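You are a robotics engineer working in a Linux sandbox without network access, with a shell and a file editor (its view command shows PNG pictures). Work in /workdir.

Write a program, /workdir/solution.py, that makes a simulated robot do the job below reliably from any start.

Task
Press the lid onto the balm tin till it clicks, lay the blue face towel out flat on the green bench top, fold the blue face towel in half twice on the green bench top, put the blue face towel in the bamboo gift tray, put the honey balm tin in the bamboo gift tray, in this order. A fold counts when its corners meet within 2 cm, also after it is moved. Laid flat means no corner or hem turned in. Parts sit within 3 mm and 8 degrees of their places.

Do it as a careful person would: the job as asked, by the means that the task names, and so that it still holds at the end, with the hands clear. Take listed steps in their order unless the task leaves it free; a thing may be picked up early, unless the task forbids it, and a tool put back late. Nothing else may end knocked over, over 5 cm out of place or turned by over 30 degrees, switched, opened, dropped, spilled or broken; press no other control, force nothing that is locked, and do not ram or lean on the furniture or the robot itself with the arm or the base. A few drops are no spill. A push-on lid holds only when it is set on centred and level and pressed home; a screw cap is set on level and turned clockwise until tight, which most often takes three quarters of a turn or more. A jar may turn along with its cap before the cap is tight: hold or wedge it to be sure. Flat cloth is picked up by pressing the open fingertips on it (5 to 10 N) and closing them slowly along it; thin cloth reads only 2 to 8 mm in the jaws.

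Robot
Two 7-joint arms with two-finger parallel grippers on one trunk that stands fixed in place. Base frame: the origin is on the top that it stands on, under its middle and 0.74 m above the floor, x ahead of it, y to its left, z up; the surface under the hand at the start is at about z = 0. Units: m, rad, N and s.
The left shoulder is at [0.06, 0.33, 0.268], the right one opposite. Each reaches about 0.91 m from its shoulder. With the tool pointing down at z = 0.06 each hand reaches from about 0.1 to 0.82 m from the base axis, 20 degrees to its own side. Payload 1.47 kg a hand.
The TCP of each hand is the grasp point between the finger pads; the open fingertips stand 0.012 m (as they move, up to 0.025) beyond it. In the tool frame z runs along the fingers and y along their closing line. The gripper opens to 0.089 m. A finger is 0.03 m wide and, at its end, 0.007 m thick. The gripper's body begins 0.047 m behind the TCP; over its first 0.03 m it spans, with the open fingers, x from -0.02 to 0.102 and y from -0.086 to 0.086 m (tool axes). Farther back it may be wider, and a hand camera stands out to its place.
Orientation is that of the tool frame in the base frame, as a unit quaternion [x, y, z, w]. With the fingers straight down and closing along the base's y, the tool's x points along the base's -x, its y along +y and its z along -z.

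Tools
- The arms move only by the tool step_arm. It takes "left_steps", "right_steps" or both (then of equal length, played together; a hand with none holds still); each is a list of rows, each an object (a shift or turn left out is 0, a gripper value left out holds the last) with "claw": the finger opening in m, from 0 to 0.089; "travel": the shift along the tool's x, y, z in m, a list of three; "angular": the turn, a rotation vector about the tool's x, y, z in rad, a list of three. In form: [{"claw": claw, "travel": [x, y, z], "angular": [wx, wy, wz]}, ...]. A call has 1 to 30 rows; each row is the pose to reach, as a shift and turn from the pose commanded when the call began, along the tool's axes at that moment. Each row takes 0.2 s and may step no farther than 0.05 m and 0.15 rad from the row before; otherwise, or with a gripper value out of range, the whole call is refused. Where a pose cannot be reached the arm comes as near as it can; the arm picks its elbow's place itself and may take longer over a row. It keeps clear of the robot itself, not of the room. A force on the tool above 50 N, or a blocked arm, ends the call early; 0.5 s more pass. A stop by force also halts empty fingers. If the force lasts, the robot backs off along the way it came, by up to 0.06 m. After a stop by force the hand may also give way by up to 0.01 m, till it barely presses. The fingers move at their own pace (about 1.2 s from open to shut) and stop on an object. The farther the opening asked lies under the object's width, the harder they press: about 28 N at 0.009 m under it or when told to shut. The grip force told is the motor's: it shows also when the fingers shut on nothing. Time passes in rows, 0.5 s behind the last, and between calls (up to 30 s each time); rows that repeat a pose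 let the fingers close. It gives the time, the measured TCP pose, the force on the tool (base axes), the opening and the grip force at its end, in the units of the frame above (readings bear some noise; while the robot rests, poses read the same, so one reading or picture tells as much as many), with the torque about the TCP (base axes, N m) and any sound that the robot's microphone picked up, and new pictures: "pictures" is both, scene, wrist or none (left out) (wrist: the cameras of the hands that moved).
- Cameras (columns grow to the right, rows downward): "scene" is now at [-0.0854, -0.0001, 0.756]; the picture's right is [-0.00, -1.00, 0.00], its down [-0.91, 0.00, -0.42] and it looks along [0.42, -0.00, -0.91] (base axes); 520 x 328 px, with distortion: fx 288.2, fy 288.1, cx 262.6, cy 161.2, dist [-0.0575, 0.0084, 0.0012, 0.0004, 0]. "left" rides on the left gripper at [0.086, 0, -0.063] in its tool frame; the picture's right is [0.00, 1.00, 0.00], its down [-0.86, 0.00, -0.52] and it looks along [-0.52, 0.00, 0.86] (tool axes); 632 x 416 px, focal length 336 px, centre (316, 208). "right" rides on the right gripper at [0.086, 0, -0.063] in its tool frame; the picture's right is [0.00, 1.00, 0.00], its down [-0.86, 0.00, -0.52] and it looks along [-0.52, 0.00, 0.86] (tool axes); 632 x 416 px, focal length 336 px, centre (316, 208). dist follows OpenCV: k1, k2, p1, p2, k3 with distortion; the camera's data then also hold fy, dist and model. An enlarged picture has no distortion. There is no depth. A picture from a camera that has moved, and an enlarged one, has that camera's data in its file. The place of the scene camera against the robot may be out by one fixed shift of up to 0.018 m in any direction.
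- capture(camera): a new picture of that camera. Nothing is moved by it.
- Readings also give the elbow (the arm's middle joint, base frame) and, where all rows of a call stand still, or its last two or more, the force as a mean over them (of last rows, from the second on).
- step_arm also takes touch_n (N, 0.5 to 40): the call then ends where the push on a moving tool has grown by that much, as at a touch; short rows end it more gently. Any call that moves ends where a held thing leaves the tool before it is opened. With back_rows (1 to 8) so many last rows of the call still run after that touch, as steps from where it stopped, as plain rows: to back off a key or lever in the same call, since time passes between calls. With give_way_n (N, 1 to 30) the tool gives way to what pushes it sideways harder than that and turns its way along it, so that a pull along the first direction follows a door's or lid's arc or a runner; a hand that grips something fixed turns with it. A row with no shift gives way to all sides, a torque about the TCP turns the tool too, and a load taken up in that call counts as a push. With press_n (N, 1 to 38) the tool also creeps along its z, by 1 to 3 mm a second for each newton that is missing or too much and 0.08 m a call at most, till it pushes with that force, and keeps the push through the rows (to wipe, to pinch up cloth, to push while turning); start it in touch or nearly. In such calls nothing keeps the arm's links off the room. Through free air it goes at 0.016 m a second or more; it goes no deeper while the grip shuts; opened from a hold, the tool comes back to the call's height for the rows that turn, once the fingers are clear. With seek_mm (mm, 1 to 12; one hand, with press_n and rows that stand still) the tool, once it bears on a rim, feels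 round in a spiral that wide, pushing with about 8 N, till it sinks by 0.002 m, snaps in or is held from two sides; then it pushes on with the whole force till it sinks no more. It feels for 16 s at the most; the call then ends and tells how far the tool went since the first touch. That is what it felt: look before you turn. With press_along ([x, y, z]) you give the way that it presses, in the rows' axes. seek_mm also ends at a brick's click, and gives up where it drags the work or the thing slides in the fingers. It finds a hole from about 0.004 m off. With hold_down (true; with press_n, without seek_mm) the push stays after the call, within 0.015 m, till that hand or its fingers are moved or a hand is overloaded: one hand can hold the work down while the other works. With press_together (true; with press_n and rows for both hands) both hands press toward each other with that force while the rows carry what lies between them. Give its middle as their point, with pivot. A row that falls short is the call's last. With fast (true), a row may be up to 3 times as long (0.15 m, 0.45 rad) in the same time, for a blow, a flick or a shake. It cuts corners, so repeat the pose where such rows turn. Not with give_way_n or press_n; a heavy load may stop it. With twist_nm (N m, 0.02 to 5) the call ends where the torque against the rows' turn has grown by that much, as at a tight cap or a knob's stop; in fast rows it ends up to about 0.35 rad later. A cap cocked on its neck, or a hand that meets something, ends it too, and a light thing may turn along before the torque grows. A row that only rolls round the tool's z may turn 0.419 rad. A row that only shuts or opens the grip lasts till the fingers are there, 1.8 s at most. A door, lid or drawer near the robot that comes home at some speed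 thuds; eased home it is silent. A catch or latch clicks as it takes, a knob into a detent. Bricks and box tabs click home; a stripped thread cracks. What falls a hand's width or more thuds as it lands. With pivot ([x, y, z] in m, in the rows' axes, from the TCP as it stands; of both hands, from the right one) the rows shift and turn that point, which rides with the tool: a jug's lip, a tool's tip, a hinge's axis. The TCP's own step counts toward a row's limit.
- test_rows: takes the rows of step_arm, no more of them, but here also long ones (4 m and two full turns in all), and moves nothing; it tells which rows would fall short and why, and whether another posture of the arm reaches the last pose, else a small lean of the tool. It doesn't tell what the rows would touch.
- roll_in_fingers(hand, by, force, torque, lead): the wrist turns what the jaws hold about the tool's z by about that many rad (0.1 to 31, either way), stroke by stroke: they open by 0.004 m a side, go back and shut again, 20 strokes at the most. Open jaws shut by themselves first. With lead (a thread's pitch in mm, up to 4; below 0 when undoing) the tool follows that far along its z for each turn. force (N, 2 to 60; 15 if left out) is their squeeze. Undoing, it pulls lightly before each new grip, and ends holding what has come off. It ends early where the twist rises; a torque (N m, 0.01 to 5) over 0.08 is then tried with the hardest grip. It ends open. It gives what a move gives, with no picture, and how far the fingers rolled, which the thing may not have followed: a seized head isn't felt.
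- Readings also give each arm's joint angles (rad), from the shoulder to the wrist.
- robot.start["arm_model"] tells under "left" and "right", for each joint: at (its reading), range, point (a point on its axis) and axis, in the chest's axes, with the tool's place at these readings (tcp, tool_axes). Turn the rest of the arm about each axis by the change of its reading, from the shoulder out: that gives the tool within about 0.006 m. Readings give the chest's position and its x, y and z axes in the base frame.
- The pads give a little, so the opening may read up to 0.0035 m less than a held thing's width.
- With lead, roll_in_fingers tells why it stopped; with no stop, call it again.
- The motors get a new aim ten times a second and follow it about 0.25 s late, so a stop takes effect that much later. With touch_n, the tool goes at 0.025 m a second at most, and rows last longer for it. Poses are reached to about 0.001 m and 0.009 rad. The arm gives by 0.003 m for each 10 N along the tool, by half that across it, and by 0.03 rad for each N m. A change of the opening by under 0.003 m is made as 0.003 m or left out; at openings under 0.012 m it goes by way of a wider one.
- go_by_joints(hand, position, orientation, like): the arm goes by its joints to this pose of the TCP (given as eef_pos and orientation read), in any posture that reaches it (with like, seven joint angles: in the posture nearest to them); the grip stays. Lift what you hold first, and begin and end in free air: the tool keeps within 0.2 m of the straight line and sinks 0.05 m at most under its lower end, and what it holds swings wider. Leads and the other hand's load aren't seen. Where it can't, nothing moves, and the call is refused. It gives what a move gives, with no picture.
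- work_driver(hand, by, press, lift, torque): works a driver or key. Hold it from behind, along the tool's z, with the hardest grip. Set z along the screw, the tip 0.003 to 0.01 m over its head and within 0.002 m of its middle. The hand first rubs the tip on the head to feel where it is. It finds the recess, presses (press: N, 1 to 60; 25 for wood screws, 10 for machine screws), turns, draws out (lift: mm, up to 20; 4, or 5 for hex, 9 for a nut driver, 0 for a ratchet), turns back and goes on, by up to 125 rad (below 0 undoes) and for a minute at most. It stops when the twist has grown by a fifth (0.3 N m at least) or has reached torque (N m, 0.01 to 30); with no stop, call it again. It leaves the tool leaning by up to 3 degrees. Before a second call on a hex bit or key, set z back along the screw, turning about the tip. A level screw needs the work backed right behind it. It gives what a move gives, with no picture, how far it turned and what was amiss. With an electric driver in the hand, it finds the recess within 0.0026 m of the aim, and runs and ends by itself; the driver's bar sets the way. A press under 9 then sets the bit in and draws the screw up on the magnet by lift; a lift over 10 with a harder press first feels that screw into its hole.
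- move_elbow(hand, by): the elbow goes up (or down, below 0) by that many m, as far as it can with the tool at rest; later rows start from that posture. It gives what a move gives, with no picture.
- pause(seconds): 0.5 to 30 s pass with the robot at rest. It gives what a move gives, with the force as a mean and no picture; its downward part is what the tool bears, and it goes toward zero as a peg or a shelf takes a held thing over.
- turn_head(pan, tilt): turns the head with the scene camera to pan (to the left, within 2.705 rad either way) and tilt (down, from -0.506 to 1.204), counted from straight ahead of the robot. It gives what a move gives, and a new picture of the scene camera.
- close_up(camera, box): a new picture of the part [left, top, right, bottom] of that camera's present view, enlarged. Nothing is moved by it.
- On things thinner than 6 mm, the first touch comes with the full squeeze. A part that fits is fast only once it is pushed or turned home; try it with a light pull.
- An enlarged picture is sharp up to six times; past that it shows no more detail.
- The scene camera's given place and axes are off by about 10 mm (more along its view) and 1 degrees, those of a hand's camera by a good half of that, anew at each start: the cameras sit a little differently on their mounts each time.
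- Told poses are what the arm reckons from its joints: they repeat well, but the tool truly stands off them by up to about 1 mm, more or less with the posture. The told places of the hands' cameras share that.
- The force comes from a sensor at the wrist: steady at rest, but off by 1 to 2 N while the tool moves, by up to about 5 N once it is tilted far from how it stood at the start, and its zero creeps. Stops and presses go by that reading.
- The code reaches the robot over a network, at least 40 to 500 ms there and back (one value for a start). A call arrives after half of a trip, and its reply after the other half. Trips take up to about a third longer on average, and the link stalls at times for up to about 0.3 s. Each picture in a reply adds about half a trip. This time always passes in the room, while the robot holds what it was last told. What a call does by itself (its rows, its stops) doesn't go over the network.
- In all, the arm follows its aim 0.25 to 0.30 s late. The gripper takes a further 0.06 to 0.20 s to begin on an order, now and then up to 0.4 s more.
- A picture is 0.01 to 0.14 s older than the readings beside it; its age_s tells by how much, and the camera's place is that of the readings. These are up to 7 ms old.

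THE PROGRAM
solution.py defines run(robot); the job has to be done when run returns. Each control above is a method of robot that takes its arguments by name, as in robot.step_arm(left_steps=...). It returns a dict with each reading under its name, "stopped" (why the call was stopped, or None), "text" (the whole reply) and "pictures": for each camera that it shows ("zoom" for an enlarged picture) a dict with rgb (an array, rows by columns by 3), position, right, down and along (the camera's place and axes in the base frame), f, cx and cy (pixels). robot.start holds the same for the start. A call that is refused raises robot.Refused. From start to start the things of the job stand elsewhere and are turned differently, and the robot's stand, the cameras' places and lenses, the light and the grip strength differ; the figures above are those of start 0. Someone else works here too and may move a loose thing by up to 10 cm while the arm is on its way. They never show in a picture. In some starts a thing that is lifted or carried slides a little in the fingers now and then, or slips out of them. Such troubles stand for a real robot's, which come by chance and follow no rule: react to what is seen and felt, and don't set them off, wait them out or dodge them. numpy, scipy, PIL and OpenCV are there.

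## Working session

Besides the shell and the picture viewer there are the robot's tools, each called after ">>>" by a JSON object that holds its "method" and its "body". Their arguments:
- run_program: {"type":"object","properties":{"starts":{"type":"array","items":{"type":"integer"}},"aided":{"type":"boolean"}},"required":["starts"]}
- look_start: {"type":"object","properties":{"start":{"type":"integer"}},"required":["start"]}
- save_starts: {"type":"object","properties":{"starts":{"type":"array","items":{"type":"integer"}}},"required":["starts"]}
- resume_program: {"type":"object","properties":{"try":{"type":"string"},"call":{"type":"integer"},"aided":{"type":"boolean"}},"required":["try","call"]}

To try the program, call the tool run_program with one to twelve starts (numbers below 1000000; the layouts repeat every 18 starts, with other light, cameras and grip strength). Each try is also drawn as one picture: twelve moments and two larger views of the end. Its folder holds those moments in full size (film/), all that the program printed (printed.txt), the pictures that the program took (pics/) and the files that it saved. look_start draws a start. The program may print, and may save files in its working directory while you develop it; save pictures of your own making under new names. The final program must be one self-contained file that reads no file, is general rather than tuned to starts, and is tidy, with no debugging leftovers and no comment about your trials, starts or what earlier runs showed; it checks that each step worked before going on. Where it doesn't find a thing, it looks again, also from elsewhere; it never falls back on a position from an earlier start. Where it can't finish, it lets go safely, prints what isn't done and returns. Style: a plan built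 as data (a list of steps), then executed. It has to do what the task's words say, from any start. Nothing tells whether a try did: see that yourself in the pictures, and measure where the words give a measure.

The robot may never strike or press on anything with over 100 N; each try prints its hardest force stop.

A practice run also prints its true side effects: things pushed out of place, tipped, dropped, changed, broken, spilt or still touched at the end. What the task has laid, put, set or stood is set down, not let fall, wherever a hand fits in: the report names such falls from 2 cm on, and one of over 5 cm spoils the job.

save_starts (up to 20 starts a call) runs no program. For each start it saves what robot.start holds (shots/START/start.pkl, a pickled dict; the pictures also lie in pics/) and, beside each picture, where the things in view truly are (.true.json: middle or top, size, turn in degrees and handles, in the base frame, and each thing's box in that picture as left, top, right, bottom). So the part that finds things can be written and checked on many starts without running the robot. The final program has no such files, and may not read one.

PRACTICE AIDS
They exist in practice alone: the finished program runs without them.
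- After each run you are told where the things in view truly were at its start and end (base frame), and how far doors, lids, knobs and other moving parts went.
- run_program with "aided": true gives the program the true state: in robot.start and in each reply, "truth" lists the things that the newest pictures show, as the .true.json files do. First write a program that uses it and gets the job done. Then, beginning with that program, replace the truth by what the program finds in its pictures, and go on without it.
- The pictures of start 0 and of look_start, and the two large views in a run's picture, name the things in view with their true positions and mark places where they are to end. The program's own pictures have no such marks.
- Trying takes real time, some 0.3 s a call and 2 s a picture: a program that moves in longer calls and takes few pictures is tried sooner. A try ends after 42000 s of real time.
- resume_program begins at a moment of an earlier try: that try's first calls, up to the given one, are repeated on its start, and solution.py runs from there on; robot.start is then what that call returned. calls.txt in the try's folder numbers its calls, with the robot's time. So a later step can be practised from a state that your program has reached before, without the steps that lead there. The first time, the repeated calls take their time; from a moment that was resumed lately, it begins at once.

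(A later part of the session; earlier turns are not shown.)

```bash
cd /workdir && cat src/b_sight.py src/c_cloth.py
```

```text
# ---------------------------------------------------------------- sight

CELL = 0.003                                # the bench is mapped in cells of this size
GRID = np.stack(np.meshgrid(np.arange(-0.12, 0.9, CELL), np.arange(-1.0, 0.85, CELL), indexing="ij"), -1)
FINGERTIPS = np.array([[-0.0492, 0.0225, 0.101], [0.0492, 0.0225, 0.101]])  # open, in a true hand camera's axes
TRAY_RIM, TRAY_FLOOR, TRAY_INSIDE = 0.028, 0.005, np.array([0.2, 0.326])
YELLOW_RADIUS = {"lid": 0.0215, "tin": 0.0235}      # of the lid's label and of the balm


def cell(xy):
    index = np.round((np.asarray(xy)[..., :2] - GRID[0, 0]) / CELL).astype(int)
    return index[..., 0].clip(0, GRID.shape[0] - 1), index[..., 1].clip(0, GRID.shape[1] - 1)


def opened(mask, size):
    return cv2.morphologyEx(mask.astype(np.uint8), cv2.MORPH_OPEN, np.ones((size, size))) > 0


def grown(mask, size):
    return cv2.dilate(mask.astype(np.uint8), np.ones((size, size))) > 0


def outlines(mask):
    """The outlines of a mask's patches, the largest first."""
    found, nesting = cv2.findContours(mask.astype(np.uint8), cv2.RETR_CCOMP, cv2.CHAIN_APPROX_NONE)
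    return sorted((c[:, 0] for i, c in enumerate(found) if nesting[0, i, 3] < 0), key=cv2.contourArea, reverse=True)


def finger_mask(rgb):
    """The black fingers, which enter a hand camera's picture from below."""
    soft = cv2.GaussianBlur(rgb.astype(np.float32), (0, 0), 0.7)
    grey = soft.mean(2)
    dark, light = np.percentile(grey[-40:], 6), np.median(grey[:len(grey) * 3 // 4])
    colour = cv2.GaussianBlur(soft - grey[..., None], (0, 0), 1.0)
    tinge = np.linalg.norm(colour - np.median(colour[-40:][grey[-40:] < dark + 8], axis=0), axis=2)
    _, labels = cv2.connectedComponents(opened(grey + tinge < dark + 0.4 * (light - dark), 5).astype(np.uint8))
    return np.isin(labels, labels[-1]) & (labels > 0)


def find_fingertips(picture):
    """Where a hand camera sees its open fingertips, from the picture's centre and over the focal length."""
    rows, columns = np.nonzero(opened(finger_mask(picture["rgb"]), 9))
    seen = []
    for half in (columns < picture["cx"], columns >= picture["cx"]):
        if half.sum() < 2000:
            return None
        end = half & (rows < rows[half].min() + 4)
        if np.ptp(columns[end]) > 36:
            return None
        seen.append([columns[end].mean() - picture["cx"], rows[end].mean() - 1.5 - picture["cy"]])
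    seen = np.array(seen) / picture["f"]
    (left, right), slant = seen[:, 0], seen[0, 1] - seen[1, 1]
    return seen if abs(slant) < 0.025 and 0.65 < right - left < 1.45 and abs(left + right) < 0.4 else None


def mount_error(fingertips):
    """The likeliest shift and turn of a hand camera on its mount."""
    def misfit(error):
        points = Rotation.from_rotvec(-error[3:]).apply(FINGERTIPS - error[:3])
        return np.r_[(points[:, :2] / points[:, 2:] - fingertips).ravel() / 0.0015,
                     error / [0.004, 0.004, 0.008, 0.006, 0.006, 0.006]]

    return least_squares(misfit, np.zeros(6)).x


def commonest(colours, guess):
    for _ in range(6):
        near = colours[np.linalg.norm(colours - guess, axis=1) < 0.07]
        guess = near.mean(0) if len(near) > 200 else guess
    return guess


class View:
    """A hand camera's picture with its corrected place, and its colours as against the bench's."""

    def __init__(self, picture, mount, tint):
        told = np.array([picture["right"], picture["down"], picture["along"]]).T
        self.place = picture["position"] + told @ mount[:3]
        self.axes = told @ Rotation.from_rotvec(mount[3:]).as_matrix()
        self.focal, self.centre = picture["f"], np.array([picture["cx"], picture["cy"]])
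        logs = np.log(cv2.GaussianBlur(picture["rgb"].astype(np.float32), (0, 0), 1.0) + 6)
        self.light, chroma = logs.mean(2), logs[..., [0, 2]] - logs[..., 1:2]
        self.known = ~grown(finger_mask(picture["rgb"]), 7)
        if tint is None:
            near = np.stack([self.from_above(chroma[..., i]) for i in (0, 1)], -1)[
                self.from_above(self.known) & (GRID[..., 0] < 0.55) & (np.abs(GRID[..., 1]) < 0.45)]
            tint = commonest(near, np.median(near, axis=0))
        self.tint = tint
        self.red, self.blue = np.moveaxis(chroma - tint, -1, 0).astype(np.float32)
        self.greenish = (np.hypot(self.red, self.blue) < 0.11) & self.known
        self.edges = np.hypot(*np.gradient(cv2.GaussianBlur(logs[..., 0], (0, 0), 1.0)))

    def bare(self):
        """The cells that show bare bench: wide stretches of its colour without an edge."""
        _, labels = cv2.connectedComponents(opened(self.greenish & (self.edges < 0.02), 3).astype(np.uint8), connectivity=4)
        labels = cv2.remap(labels.astype(np.float32), self.pixels(GRID, 0.0).clip(-9, 9999), None, cv2.INTER_NEAREST).astype(int)
        areas = np.bincount(labels.ravel()) * CELL ** 2
        return (labels > 0) & (areas[labels] > 0.017)

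    def rays(self, pixels):
        return np.c_[(np.atleast_2d(pixels) - self.centre) / self.focal, np.ones(len(np.atleast_2d(pixels)))] @ self.axes.T

    def ground(self, pixels, z):
        rays = self.rays(pixels)
        return self.place[:2] + rays[:, :2] * (z - self.place[2]) / rays[:, 2:]

    def pixels(self, xy, z):
        seen = (np.concatenate([xy, np.full(xy.shape[:-1] + (1,), z)], -1) - self.place) @ self.axes
        return (self.centre + self.focal * seen[..., :2] / np.maximum(seen[..., 2:], 1e-3)).astype(np.float32)

    def from_above(self, layer, z=0.0, points=GRID):
        """A layer of the picture sampled at an array of points on a level plane."""
        sample = cv2.remap(layer.astype(np.float32), self.pixels(points, z).clip(-9, 9999), None, cv2.INTER_LINEAR)
        return sample > 0.5 if layer.dtype == bool else sample

    def cut_off(self, outline):
        """Which points of an outline lie at the picture's border or at the fingers."""
        rim = grown(~np.pad(self.known, 1), 7)[1:-1, 1:-1]
        return rim[outline[:, 1], outline[:, 0]]


def find_walls(view):
    """Where the bench ends ahead and to the right."""
    votes = 2.0 * view.from_above(view.greenish) - view.from_above(view.known & (view.blue - view.red < 0.3))
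    votes = votes * (GRID[..., 0] > 0.1) * (GRID[..., 1] < 0.0)
    within = np.cumsum(np.cumsum(votes, 0)[:, ::-1], 1)[:, ::-1]
    corner = GRID[np.unravel_index(within.argmax(), within.shape)]
    return corner if corner[0] > 0.45 and corner[1] < -0.4 else None


class Tray:
    """The tray as one view shows it. Its own axes point away from the robot and to the left."""

    def __init__(self, view, outline):
        middle, size, turn = cv2.minAreaRect(view.ground(outline, TRAY_RIM).astype(np.float32))
        length = way(np.radians(turn) + (size[1] > size[0]) * np.pi / 2)
        self.middle, self.size, self.length = np.array(middle), np.sort(size), length * np.sign(length[1])
        self.axes = np.array([-across(self.length), self.length])
        self.whole = not view.cut_off(outline).any()
        self.right_edge = self.middle[1] - np.abs(self.axes[:, 1]) @ TRAY_INSIDE / 2

    def local(self, xy):
        return (np.asarray(xy)[..., :2] - self.middle) @ self.axes.T

    def at(self, ahead, left):
        return self.middle + np.array([ahead, left]) @ self.axes

    def holds(self, xy, margin):
        return bool((np.abs(self.local(xy)) < TRAY_INSIDE / 2 - margin).all())


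def find_tray(view):
    for outline in outlines(opened((view.red - view.blue > 0.3) & (view.blue < -0.12) & view.known, 3))[:1]:
        tray = Tray(view, outline)
        if tray.size[0] > 0.08:
            return tray
    return None


def fit_disc(view, outline, radius):
    """The middle in space of a round face of known radius, its slope and the outline's misfit."""
    rays = view.rays(outline)

    def misfit(disc):
        normal = np.r_[-disc[3:], 1]
        points = view.place + rays * ((disc[:3] - view.place) @ normal / (rays @ normal))[:, None]
        return np.r_[np.linalg.norm(points - disc[:3], axis=1) - radius, 0.008 * disc[3:]] / 0.0005

    fit = least_squares(misfit, np.r_[view.ground(outline, 0.02).mean(0), 0.02, 0, 0], loss="soft_l1")
    return fit.x[:3], fit.x[3:], 0.0005 * np.sqrt(np.mean(fit.fun ** 2))


def find_discs(view):
    """The yellow faces in view: the lid's label, which bears print, and the balm in the open tin."""
    found = {}
    for level in (-0.04, 0.0, 0.04, 0.08, 0.14, 0.22, 0.32, 0.45):
        for outline in outlines(opened((view.blue < -level) & view.known, 3)):
            extent = np.sort(cv2.minAreaRect(view.ground(outline, 0.02).astype(np.float32))[1])
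            if not 0.025 < extent[0] <= extent[1] < 0.07 or len(outline) < 50 or view.cut_off(outline).mean() > 0.1:
                continue
            hull = np.zeros(view.light.shape, np.uint8)
            cv2.fillConvexPoly(hull, cv2.convexHull(outline), 1)
            depth = cv2.distanceTransform(hull, cv2.DIST_L2, 3)
            face = depth > 0.35 * depth.max()
            strokes = cv2.morphologyEx(np.where(hull, view.light, view.light[face].min()).astype(np.float32),
                                       cv2.MORPH_BLACKHAT, np.ones((int(0.3 * depth.max()) * 2 + 1,) * 2))
            print_depth = np.percentile(strokes[face], 90)
            kind = "lid" if print_depth > 0.06 else "tin"
            rim = outlines(hull)[0]
            place, slope, error = fit_disc(view, rim, YELLOW_RADIUS[kind])
            doubt = abs(level + np.log(0.58 + 0.5 * np.exp(np.median(view.blue[face]))))   # 0: half way to the rim's colour
            if error < 0.001 and -0.005 < place[2] < 0.055 and doubt < found.get(kind, {"doubt": 1})["doubt"]:
                found[kind] = {"place": place, "slope": slope, "doubt": doubt}
    return found


# ---------------------------------------------------------------- the towel's shape

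TOWEL_LENGTH, TOWEL_WIDTH = 0.41, 0.295


def blue_mask(view):
    return opened((view.blue - view.red > 0.24) & (view.red < -0.04) & view.known, 3)


def fit_line(points):
    """A point and the direction of the line that most of the points keep to."""
    line = cv2.fitLine(np.asarray(points, np.float32), cv2.DIST_HUBER, 0.001, 1e-5, 1e-3).ravel().astype(float)
    return line[2:], line[:2]


def crossing(first, second):
    (a, u), (b, v) = first, second
    return a + u * ((b - a) @ across(v)) / (u @ across(v))


def distances(points, a, b):
    """From each point to the stretch between a and b."""
    share = np.clip((points - a) @ (b - a) / gap(a, b) ** 2, 0, 1)
    return np.linalg.norm(points - a - share[:, None] * (b - a), axis=1)


class Corner:
    """A point of the towel's outline, with the directions of the two edges that leave it."""

    def __init__(self, place, edges):
        self.place, self.edges = place, edges
        self.inward = unit(edges[0] + edges[1])
        self.opening = float(np.arccos(edges[0] @ edges[1]))


class Cloth:
    """The towel's outline on the bench as one view shows it, in points 2 mm apart."""

    def __init__(self, view, outline, z):
        self.view, self.z = view, z
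        rough = gaussian_filter1d(view.ground(outline, z), 1.0, axis=0, mode="wrap")
        run = np.r_[0, np.cumsum(np.linalg.norm(np.diff(rough, axis=0), axis=1))]
        marks = np.arange(0, run[-1], 0.002)
        self.points = np.stack([np.interp(marks, run, column) for column in rough.T], 1)
        self.seen = np.interp(marks, run, view.cut_off(outline)) == 0
        self.whole = bool(self.seen.all())
        moments = cv2.moments(self.points.astype(np.float32) * 1000)
        self.middle = np.array([moments["m10"], moments["m01"]]) / moments["m00"] / 1000
        self.spread = moments["m00"] / 1e6 / (TOWEL_LENGTH * TOWEL_WIDTH)

    def depth(self, xy):
        """How far a point lies inside the outline."""
        return cv2.pointPolygonTest(self.points.astype(np.float32) * 1000, tuple(1000.0 * xy), True) / 1000

    def corners(self, span=15):
        ahead, behind = (np.roll(self.points, shift, 0) - self.points for shift in (-span, span))
        openings = np.abs(wrap(np.arctan2(*ahead.T) - np.arctan2(*behind.T)))
        found = []
        for i in np.nonzero((openings == minimum_filter1d(openings, 2 * span + 1, mode="wrap")) & (openings < 2.3))[0]:
            sides = [(i + sign * np.arange(3, span + 8)) % len(self.points) for sign in (1, -1)]
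            sides = [side[self.seen[side]] for side in sides]
            if not self.seen[i] or min(map(len, sides)) < 8 or self.depth(self.points[i] + (ahead[i] + behind[i]) / 3) < 0:
                continue
            lines = [fit_line(self.points[side]) for side in sides]
            edges = [u * np.sign(u @ (a - self.points[i])) for a, u in lines]
            sharp = crossing(*lines) if abs(edges[0] @ edges[1]) < 0.9 else self.points[i]
            found.append(Corner(sharp if gap(sharp, self.points[i]) < 0.001 * (span - 7) else self.points[i], edges))
        return found

    def quad(self):
        """The corners of the four-sided figure that fits best (near left, far left, far right, near right),
        and how far figure and outline stray from each other."""
        box = cv2.boxPoints(cv2.minAreaRect(self.points.astype(np.float32) * 1000)).astype(float) / 1000
        box = np.array(sorted(box, key=lambda p: -angle(p - box.mean(0))))
        owner = np.argmin([distances(self.points, a, b) for a, b in zip(box, np.roll(box, -1, 0))], axis=0)
        if np.bincount(owner, minlength=4).min() < 10:
            return box, np.inf
        lines = [fit_line(self.points[owner == side]) for side in range(4)]
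        quad = np.array([crossing(lines[side - 1], lines[side]) for side in range(4)])
        stray = np.min([distances(self.points, a, b) for a, b in zip(quad, np.roll(quad, -1, 0))], axis=0).max()
        return quad, max(stray, *(-self.depth(corner) for corner in quad))

    def smooth(self, border):
        """Whether no edge shows farther inside than the border, as that of a turned corner or a shifted layer would."""
        inside = cv2.fillPoly(np.zeros(GRID.shape[:2], np.uint8), [np.stack(cell(self.points)[::-1], 1).astype(np.int32)], 1)
        inner = CELL * cv2.distanceTransform(inside, cv2.DIST_L2, 5) > border
        return (self.view.from_above(self.view.edges, self.z)[inner] > 0.05).sum() < 16

    def edge_along(self, a, b):
        """How plainly an edge shows along the middle of the stretch from a to b."""
        band = np.linspace(a, b, 41)[12:29, None] + np.linspace(-0.03, 0.03, 61)[:, None] * across(unit(b - a))
        return float(np.percentile(self.view.from_above(self.view.edges, 0.01, band).max(1), 25))


def cloth_patches(view, z):
    """What shows of the towel, the largest patch first."""
    return [Cloth(view, outline, z) for outline in outlines(blue_mask(view)) if cv2.contourArea(outline) > 1500]


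def find_cloth(view, z=0.005):
    return next(iter(cloth_patches(view, z)), None)
```

```bash
cd /workdir && cat src/d_work.py src/e_tin.py
```

```text
# ---------------------------------------------------------------- the work place

PARKED = {"left": pose((0.36, 0.46), 0.25, 0.4), "right": pose((0.36, -0.30), 0.30, 0.1)}


def looking_down(hand, xy, height, heading=0.0):
    """The pose that holds a hand's camera plumb over a point, with the fingers out of its way."""
    p = pose(xy, height, heading, 0.35 * way(heading))
    p[:3] -= axes(p) @ [0.086, 0, -0.063 - TIP]
    return in_reach(hand, p)


def away(xy):
    return np.linalg.norm(GRID - np.asarray(xy)[:2], axis=-1)


class Bench:
    """What the hands' cameras have shown of the work place."""

    def __init__(self, rig):
        self.rig = rig
        self.fingertips = {hand: [] for hand in SIDE}
        self.tints = dict.fromkeys(SIDE)
        self.bare = np.zeros(GRID.shape[:2], bool)
        self.discs = {}
        self.view, self.tray = None, None
        for hand, picture in rig.state.get("pictures", {}).items():
            self.calibrate(hand, picture)

    def calibrate(self, hand, picture):
        seen = find_fingertips(picture) if hand in SIDE and self.rig.width(hand) > OPEN - 0.001 else None
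        if seen is not None:
            self.fingertips[hand].append(seen)

    def look(self, hand):
        picture = self.rig.call("capture", camera=hand)["pictures"][hand]
        self.calibrate(hand, picture)
        if not self.fingertips[hand]:
            raise Trouble(f"the {hand} camera doesn't show its fingertips")
        self.view = view = View(picture, mount_error(np.median(self.fingertips[hand], axis=0)), self.tints[hand])
        self.tints[hand] = view.tint
        known = view.from_above(view.known)
        self.bare[known] = view.bare()[known]
        return view

    def look_from(self, hand, p):
        self.rig.travel({hand: p}, claw=OPEN, rest=1)
        return self.look(hand)

    def park(self, *hands):
        goals = {hand: PARKED[hand] for hand in hands or SIDE if gap(self.rig.pose(hand), PARKED[hand]) > 0.02}
        if goals:
            self.rig.travel(goals, claw=OPEN)

    def clear(self):
        return all(self.rig.pose(hand)[2] > 0.15 for hand in SIDE)

    def find_walls(self):
        self.park("left")
        for xy, heading in (((0.33, -0.25), 2.4), ((0.36, -0.28), 2.1), ((0.38, -0.18), 2.6)):
            walls = find_walls(self.look_from("right", pose(xy, 0.31, heading)))
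            if walls is not None:
                self.rig.walls, self.rig.walls_seen = walls, True
                return
        raise Trouble("the bench's edges are not in sight")

    def find_tray(self):
        """Looks down on the whole tray; gives that view."""
        self.park("right")
        x = self.rig.walls[0] - 0.24
        places = [(x, 0.3), (x, 0.1), (x, 0.5), (x - 0.1, 0.3)] if self.tray is None else [self.tray.middle, (x, 0.3)]
        for _ in range(6):
            view = self.look_from("left", looking_down("left", places.pop(0), 0.46))
            tray = find_tray(view)
            if tray and tray.whole:
                self.tray = tray
                return view
            places = ([tray.middle] if tray else []) + places + [(x, 0.2), (x, 0.4)]
        raise Trouble("the tray is not in sight")

    def survey(self):
        self.find_walls()
        self.find_tray()

    def surveyed(self):
        return self.rig.walls_seen and self.tray is not None

    def zone(self):
        """The far left corner of where the towel is spread out: beside the tray, clear of the walls,
        and so that the near right corner is not too close to the right arm's base."""
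        x = min(0.58, self.rig.walls[0] - 0.10)
        least = self.rig.walls[1] + TOWEL_LENGTH + 0.12
        options = np.linspace(max(least, self.tray.right_edge - 0.08), least, 30)
        near_right = np.c_[np.full(30, x - TOWEL_WIDTH), options - TOWEL_LENGTH + 0.02] - BASE["right"]
        return np.array([x, options[np.argmin(10 * beyond(0.22, np.linalg.norm(near_right, axis=1)) + np.abs(options - 0.1))]])

    def find_disc(self, kind):
        """Looks round the left arm's base till the lid or the tin shows; gives its rough place."""
        sweep = [(-0.1, 0.33), (-1.1, 0.27), (0.9, 0.31), (-0.7, 0.48), (0.3, 0.45), (1.8, 0.28), (-0.55, 0.25), (0.4, 0.25)]
        while kind not in self.discs and sweep:
            outward, distance = sweep.pop(0)
            xy = np.minimum(BASE["left"] + distance * way(outward), [self.rig.walls[0] - 0.14, np.inf])
            view = self.look_from("left", pose(xy, 0.2, outward))
            self.discs.update({name: disc["place"] for name, disc in find_discs(view).items()})
        if kind not in self.discs:
            raise Trouble(f"the {kind} is not in sight")
        return self.discs[kind]

    def free_spot(self, clearance, nearest, cost):
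        """The bare spot in the left hand's reach where a cost, given on the grid, is least."""
        bare = ~opened(~self.bare, 3)
        room = CELL * cv2.distanceTransform(bare.astype(np.uint8), cv2.DIST_L2, 5)
        fit = ((room > clearance) & (away(BASE["left"]) > nearest) & (away(BASE["left"]) < 0.6) & (away((0, 0)) > 0.2)
               & (GRID[..., 0] < self.rig.walls[0] - 0.17) & (GRID[..., 0] > 0.02) & (GRID[..., 1] > -0.16))
        if not fit.any():
            raise Trouble("no free spot is in sight")
        return GRID[fit][cost[fit].argmin()]


# ---------------------------------------------------------------- the tin and its lid

DISC_WIDTH = 0.054
GRIP_DEPTH = {"lid": 0.0105, "tin": 0.019}      # of the fingertips under the top
HEIGHT = {"lid": 0.012, "tin": 0.026, "shut": 0.028}
BOARD_TOP = 0.01


def disc_grip(place, z, heading, lean):
    """The pose for a round thing, leaning back about the closing line, with the fingers' lowest edge at z."""
    xy = np.asarray(place)[:2] - 0.025 * lean * way(heading)
    return pose(xy, z + 0.015 * np.sin(lean) - shortening(DISC_WIDTH), heading, -lean * way(heading))


def least_lean(place, heading):
    return next((a for a in np.arange(0, 0.58, 0.025) if overreach("left", disc_grip(place, 0, heading, a)) == 0), None)


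class Tin:
    """The left hand's work on the tin. Once it is shut, it is known by its lid."""

    def __init__(self, rig, bench):
        self.rig, self.bench = rig, bench
        self.spot, self.fast = None, False

    def choose_grip(self, kind, place, slope, lean):
        """The heading and lean that keep the fingers clear of other things and across the thing's slope."""
        options = []
        for turn in np.arange(-1.5, 1.51, 0.15):
            heading = azimuth("left", place) + turn
            needed = least_lean(place, heading)
            line = across(way(heading))
            if needed is None or gap(place, BASE["left"]) - 0.086 * abs(np.sin(turn)) < 0.088:
                continue
            if any(near_post(backed(disc_grip(place, 0, heading, max(needed, lean)), by)) for by in (0, 0.1)):
                continue
            fingers = np.array([[place[:2] + side * out * line + along * way(heading)
                                 for out in (0.036, 0.041, 0.046) for along in (-0.015, 0, 0.015)] for side in (-1, 1)])
            cost = ((~self.bench.bare[cell(fingers)]).mean(1) ** 2).sum() + 6 * abs(slope @ line) + needed + 0.1 * abs(turn)
            for name, other in self.bench.discs.items():
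                cost += 200 * (name != kind) * beyond(0.036, np.linalg.norm(fingers - other[:2], axis=-1).min())
            options.append((cost, heading, max(needed, lean)))
        if not options:
            raise Trouble(f"the {kind} is out of reach")
        return min(options)[1:]

    def sight(self, kind, lean=0.0):
        """Hovers over the lid or tin, which may have been moved, till it lies right under the fingers."""
        lost = None
        for _ in range(4):
            place = self.bench.find_disc(kind)
            if lost is not None and gap(place, lost) < 0.015:
                place = self.tip_over(place)
            heading, slant = self.choose_grip(kind, place, np.zeros(2), lean)
            seen = find_discs(self.bench.look_from("left", in_reach("left", backed(disc_grip(place, place[2], heading, slant), 0.09))))
            del self.bench.discs[kind]
            self.bench.discs.update({name: disc["place"] for name, disc in seen.items()})
            if kind in seen and gap(seen[kind]["place"], place) < 0.025:
                return seen[kind]
            lost = None if kind in seen else place
        raise Trouble(f"the {kind} is not where it showed")

    def tip_over(self, place):
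        """A face that shows from aside but not from above stands on its rim: nudges it onto its back; gives its new place."""
        side = unit(self.bench.view.place[:2] - place[:2])
        heading = nearest_heading("left", place, angle(side))
        start, end = (in_reach("left", pose(place[:2] + by * side, DISC_WIDTH - 0.01, heading)) for by in (0.045, -0.025))
        self.rig.travel({"left": start}, claw=0.0)
        self.rig.move({"left": end}, step=0.005, touch_n=4)
        return np.r_[place[:2] - 0.05 * side, HEIGHT["shut"]]

    def squeeze(self):
        self.rig.set_claw(["left"], 0.03)
        self.check_hold()

    def check_hold(self):
        if not 0.046 < self.rig.width("left") < 0.06:
            raise Trouble("the left hand holds neither tin nor lid")

    def pick(self, kind, depth, lean=0.0):
        """Takes the lid or tin; gives the lean of the grip."""
        disc = self.sight(kind, lean)
        place = disc["place"]
        heading, lean = self.choose_grip(kind, place, disc["slope"], lean)
        grip = disc_grip(place, max(0.0015, place[2] - depth), heading, lean)
        self.rig.move({"left": [backed(grip, 0.07), backed(grip, depth + 0.008)]}, claw=0.074)
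        if self.rig.move({"left": grip}, step=0.004, touch_n=3):
            short = self.rig.pose("left")[2] - grip[2]
            if short > depth - 0.006:
                raise Trouble(f"a finger came down on the {kind}")
            self.rig.move({"left": raised(grip, grip[2] + short + 0.0045)})
        self.squeeze()
        return lean

    def carry(self, goal, standing):
        """Takes the held thing to a pose, no higher than what lies on the way calls for.
        `standing` is the hand's height at which the thing would stand on the bench."""
        places = rows_along({"left": self.rig.pose("left")}, {"left": self.rig.arc("left", goal, 0)}, 0.02)["left"]
        tops = [TRAY_RIM for p in places if self.bench.tray.holds(p, -0.045)]
        tops += [disc[2] for disc in self.bench.discs.values() for p in places if gap(p, disc) < 0.075]
        self.rig.travel({"left": goal}, height=standing + max([BOARD_TOP] + tops) + 0.009, step=0.03)

    def lift(self, kind, depth, spot, heading):
        """Takes the lid or tin; gives the hand's pose that would stand it on a spot of the bench."""
        lean = self.pick(kind, depth, least_lean(spot, heading))
        height = self.bench.discs.pop(kind)[2] - HEIGHT["shut" if self.fast else kind]
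        if self.fast:
            self.bench.discs.clear()
        return raised(disc_grip(spot, 0, heading, lean), self.rig.pose("left")[2] - max(0, height))

    def set_down(self, drop, press=None):
        """Lowers the held thing till it bears, and lets go."""
        self.check_hold()
        here = self.rig.pose("left")
        if not self.rig.move({"left": raised(here, here[2] - drop)}, step=0.0025, touch_n=2):
            raise Trouble("nothing bore the thing that was set down")
        self.check_hold()
        if press:
            self.rig.call("step_arm", left_steps=[{}] * 4, press_n=press)
        self.rig.set_claw(["left"], self.rig.width("left") + 0.022)

    def move_to(self, kind, depth, spot, heading):
        """Stands the lid or tin on a spot of the bench."""
        down = self.lift(kind, depth, spot, heading)
        self.carry(raised(down, max(down[2] + 0.019, self.rig.pose("left")[2] + 0.01)), down[2])
        self.set_down(0.045)
        self.bench.discs[kind] = np.r_[spot, HEIGHT[kind]]

    def centre(self, spot, z, heading):
        """Squeezes a thing from two sides, which centres it under the hand; ends holding it."""
        for turn in (np.pi / 4, -np.pi / 4):
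            self.rig.set_claw(["left"], 0.08)
            self.rig.move({"left": disc_grip(spot, z, heading + turn, 0)})
            self.squeeze()

    def work_spot(self, kind, other):
        """A free spot near the lid or tin and apart from the other one; for the tin, out of the towel's way if there is one."""
        cost = (away(self.bench.find_disc(kind)) + 20 * beyond(0.28, away(BASE["left"])) + 20 * beyond(0.115, away(other))
                + 0.5 * (kind == "tin") * (GRID[..., 1] < self.bench.zone()[1] + 0.16))
        return self.bench.free_spot(0.06, 0.24, cost)

    def lay_lid_aside(self):
        spot = self.work_spot("lid", self.spot)
        self.move_to("lid", GRIP_DEPTH["lid"], spot, azimuth("left", self.spot))
        return spot

    def lid_lies_on(self):
        return self.spot is not None and gap(self.bench.find_disc("lid"), self.spot) < 0.045

    def stand(self):
        """Stands the open tin level on a known spot of the bench."""
        if self.lid_lies_on():
            self.lay_lid_aside()
        self.spot = None
        spot = self.work_spot("tin", self.bench.find_disc("lid"))
        heading = azimuth("left", spot)
        self.move_to("tin", GRIP_DEPTH["tin"], spot, heading)
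        self.centre(spot, 0.008, heading)
        self.rig.set_claw(["left"], 0.08)
        self.spot = spot

    def stands(self):
        if self.spot is None or self.lid_lies_on():
            return False
        tin = self.sight("tin")
        return gap(tin["place"], self.spot) < 0.006 and tin["place"][2] < HEIGHT["tin"] + 0.008

    def cover(self):
        """Sets the lid on the tin, centred and level."""
        heading = azimuth("left", self.spot)
        self.centre(self.lay_lid_aside(), 0.002, heading)
        del self.bench.discs["lid"]
        self.carry(disc_grip(self.spot, HEIGHT["tin"] + 0.008, heading - np.pi / 4, 0), self.rig.pose("left")[2])
        self.rig.clicked = False
        self.set_down(0.03, press=5)
        self.bench.discs["lid"] = np.r_[self.spot, HEIGHT["shut"]]

    def covered(self):
        lid = self.sight("lid")
        return (gap(lid["place"], self.spot) < 0.007 and abs(lid["place"][2] - HEIGHT["shut"] - 0.001) < 0.006
                and np.linalg.norm(lid["slope"]) < 0.1)

    def press(self):
        """Pushes on the lid's middle with the shut fingertips, harder and harder, till it clicks.
        Without a click the lid is lifted aside: the tin comes along only if it is fast."""
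        over = pose(self.sight("lid")["place"], HEIGHT["shut"] + 0.012, self.rig.pose("left")[3])
        self.rig.move({"left": raised(over, 0.07)}, claw=0.0, rest=5)
        self.rig.move({"left": over})
        self.rig.move({"left": raised(over, HEIGHT["shut"] - 0.004)}, step=0.0025, touch_n=3)
        for force in (12, 22, 31, 38):
            self.rig.call("step_arm", left_steps=[{}] * 7, press_n=force)
            if self.rig.clicked:
                break
        self.rig.move({"left": raised(over, 0.07)})
        if not self.rig.clicked:
            self.lay_lid_aside()
        lid = self.sight("lid")
        self.fast = lid["place"][2] > 0.02 and np.linalg.norm(lid["slope"]) < 0.1

    def shut(self):
        return self.fast

    def set_aside(self):
        if not self.aside():
            cost = 10 * beyond(0.22, away(BASE["left"])) + 50 * beyond(self.bench.zone()[1] + 0.17, GRID[..., 1]) + away(self.spot)
            spot = self.bench.free_spot(0.045, 0.14, cost)
            self.move_to("lid", GRIP_DEPTH["tin"], spot, azimuth("left", spot))
            self.sight("lid")

    def aside(self):
        return self.bench.find_disc("lid")[1] > self.bench.zone()[1] + 0.13

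    def place_in_tray(self):
        """The middle of the widest stretch of the tray's floor that the towel leaves free."""
        cloth = find_cloth(self.bench.find_tray(), 0.02)
        if cloth is None:
            raise Trouble("the towel is not in sight in the tray")
        tray, half = self.bench.tray, TRAY_INSIDE[1] / 2
        covered = tray.local(cloth.points)[:, 1]
        free, end = max((half - covered.max(), 1), (half + covered.min(), -1))
        return end * (half - np.clip(free / 2, DISC_WIDTH / 2 + 0.005, 0.05))

    def pack(self):
        """Carries the shut tin low along the tray's near side, lifts it over the rim and stands it beside the towel."""
        left = self.place_in_tray()
        tray = self.bench.tray
        spot, front = tray.at(0, left), tray.at(-TRAY_INSIDE[0] / 2 - 0.055, left)
        heading = nearest_heading("left", spot, angle(tray.length))
        down = self.lift("lid", GRIP_DEPTH["tin"], spot, heading)
        self.carry(in_reach("left", pose(front, down[2] + 0.019, heading)), down[2])
        over = raised(down, down[2] + TRAY_RIM + 0.01)
        self.rig.move({"left": [raised(self.rig.pose("left"), over[2]), over, raised(down, down[2] + TRAY_FLOOR + 0.012)]}, step=0.025)
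        self.set_down(0.03)
        self.bench.discs["lid"] = np.r_[spot, HEIGHT["shut"] + TRAY_FLOOR]

    def packed(self):
        lid = self.sight("lid")
        return (self.bench.tray.holds(lid["place"], DISC_WIDTH / 2 - 0.005) and np.linalg.norm(lid["slope"]) < 0.14
                and abs(lid["place"][2] - HEIGHT["shut"] - TRAY_FLOOR) < 0.009)
```

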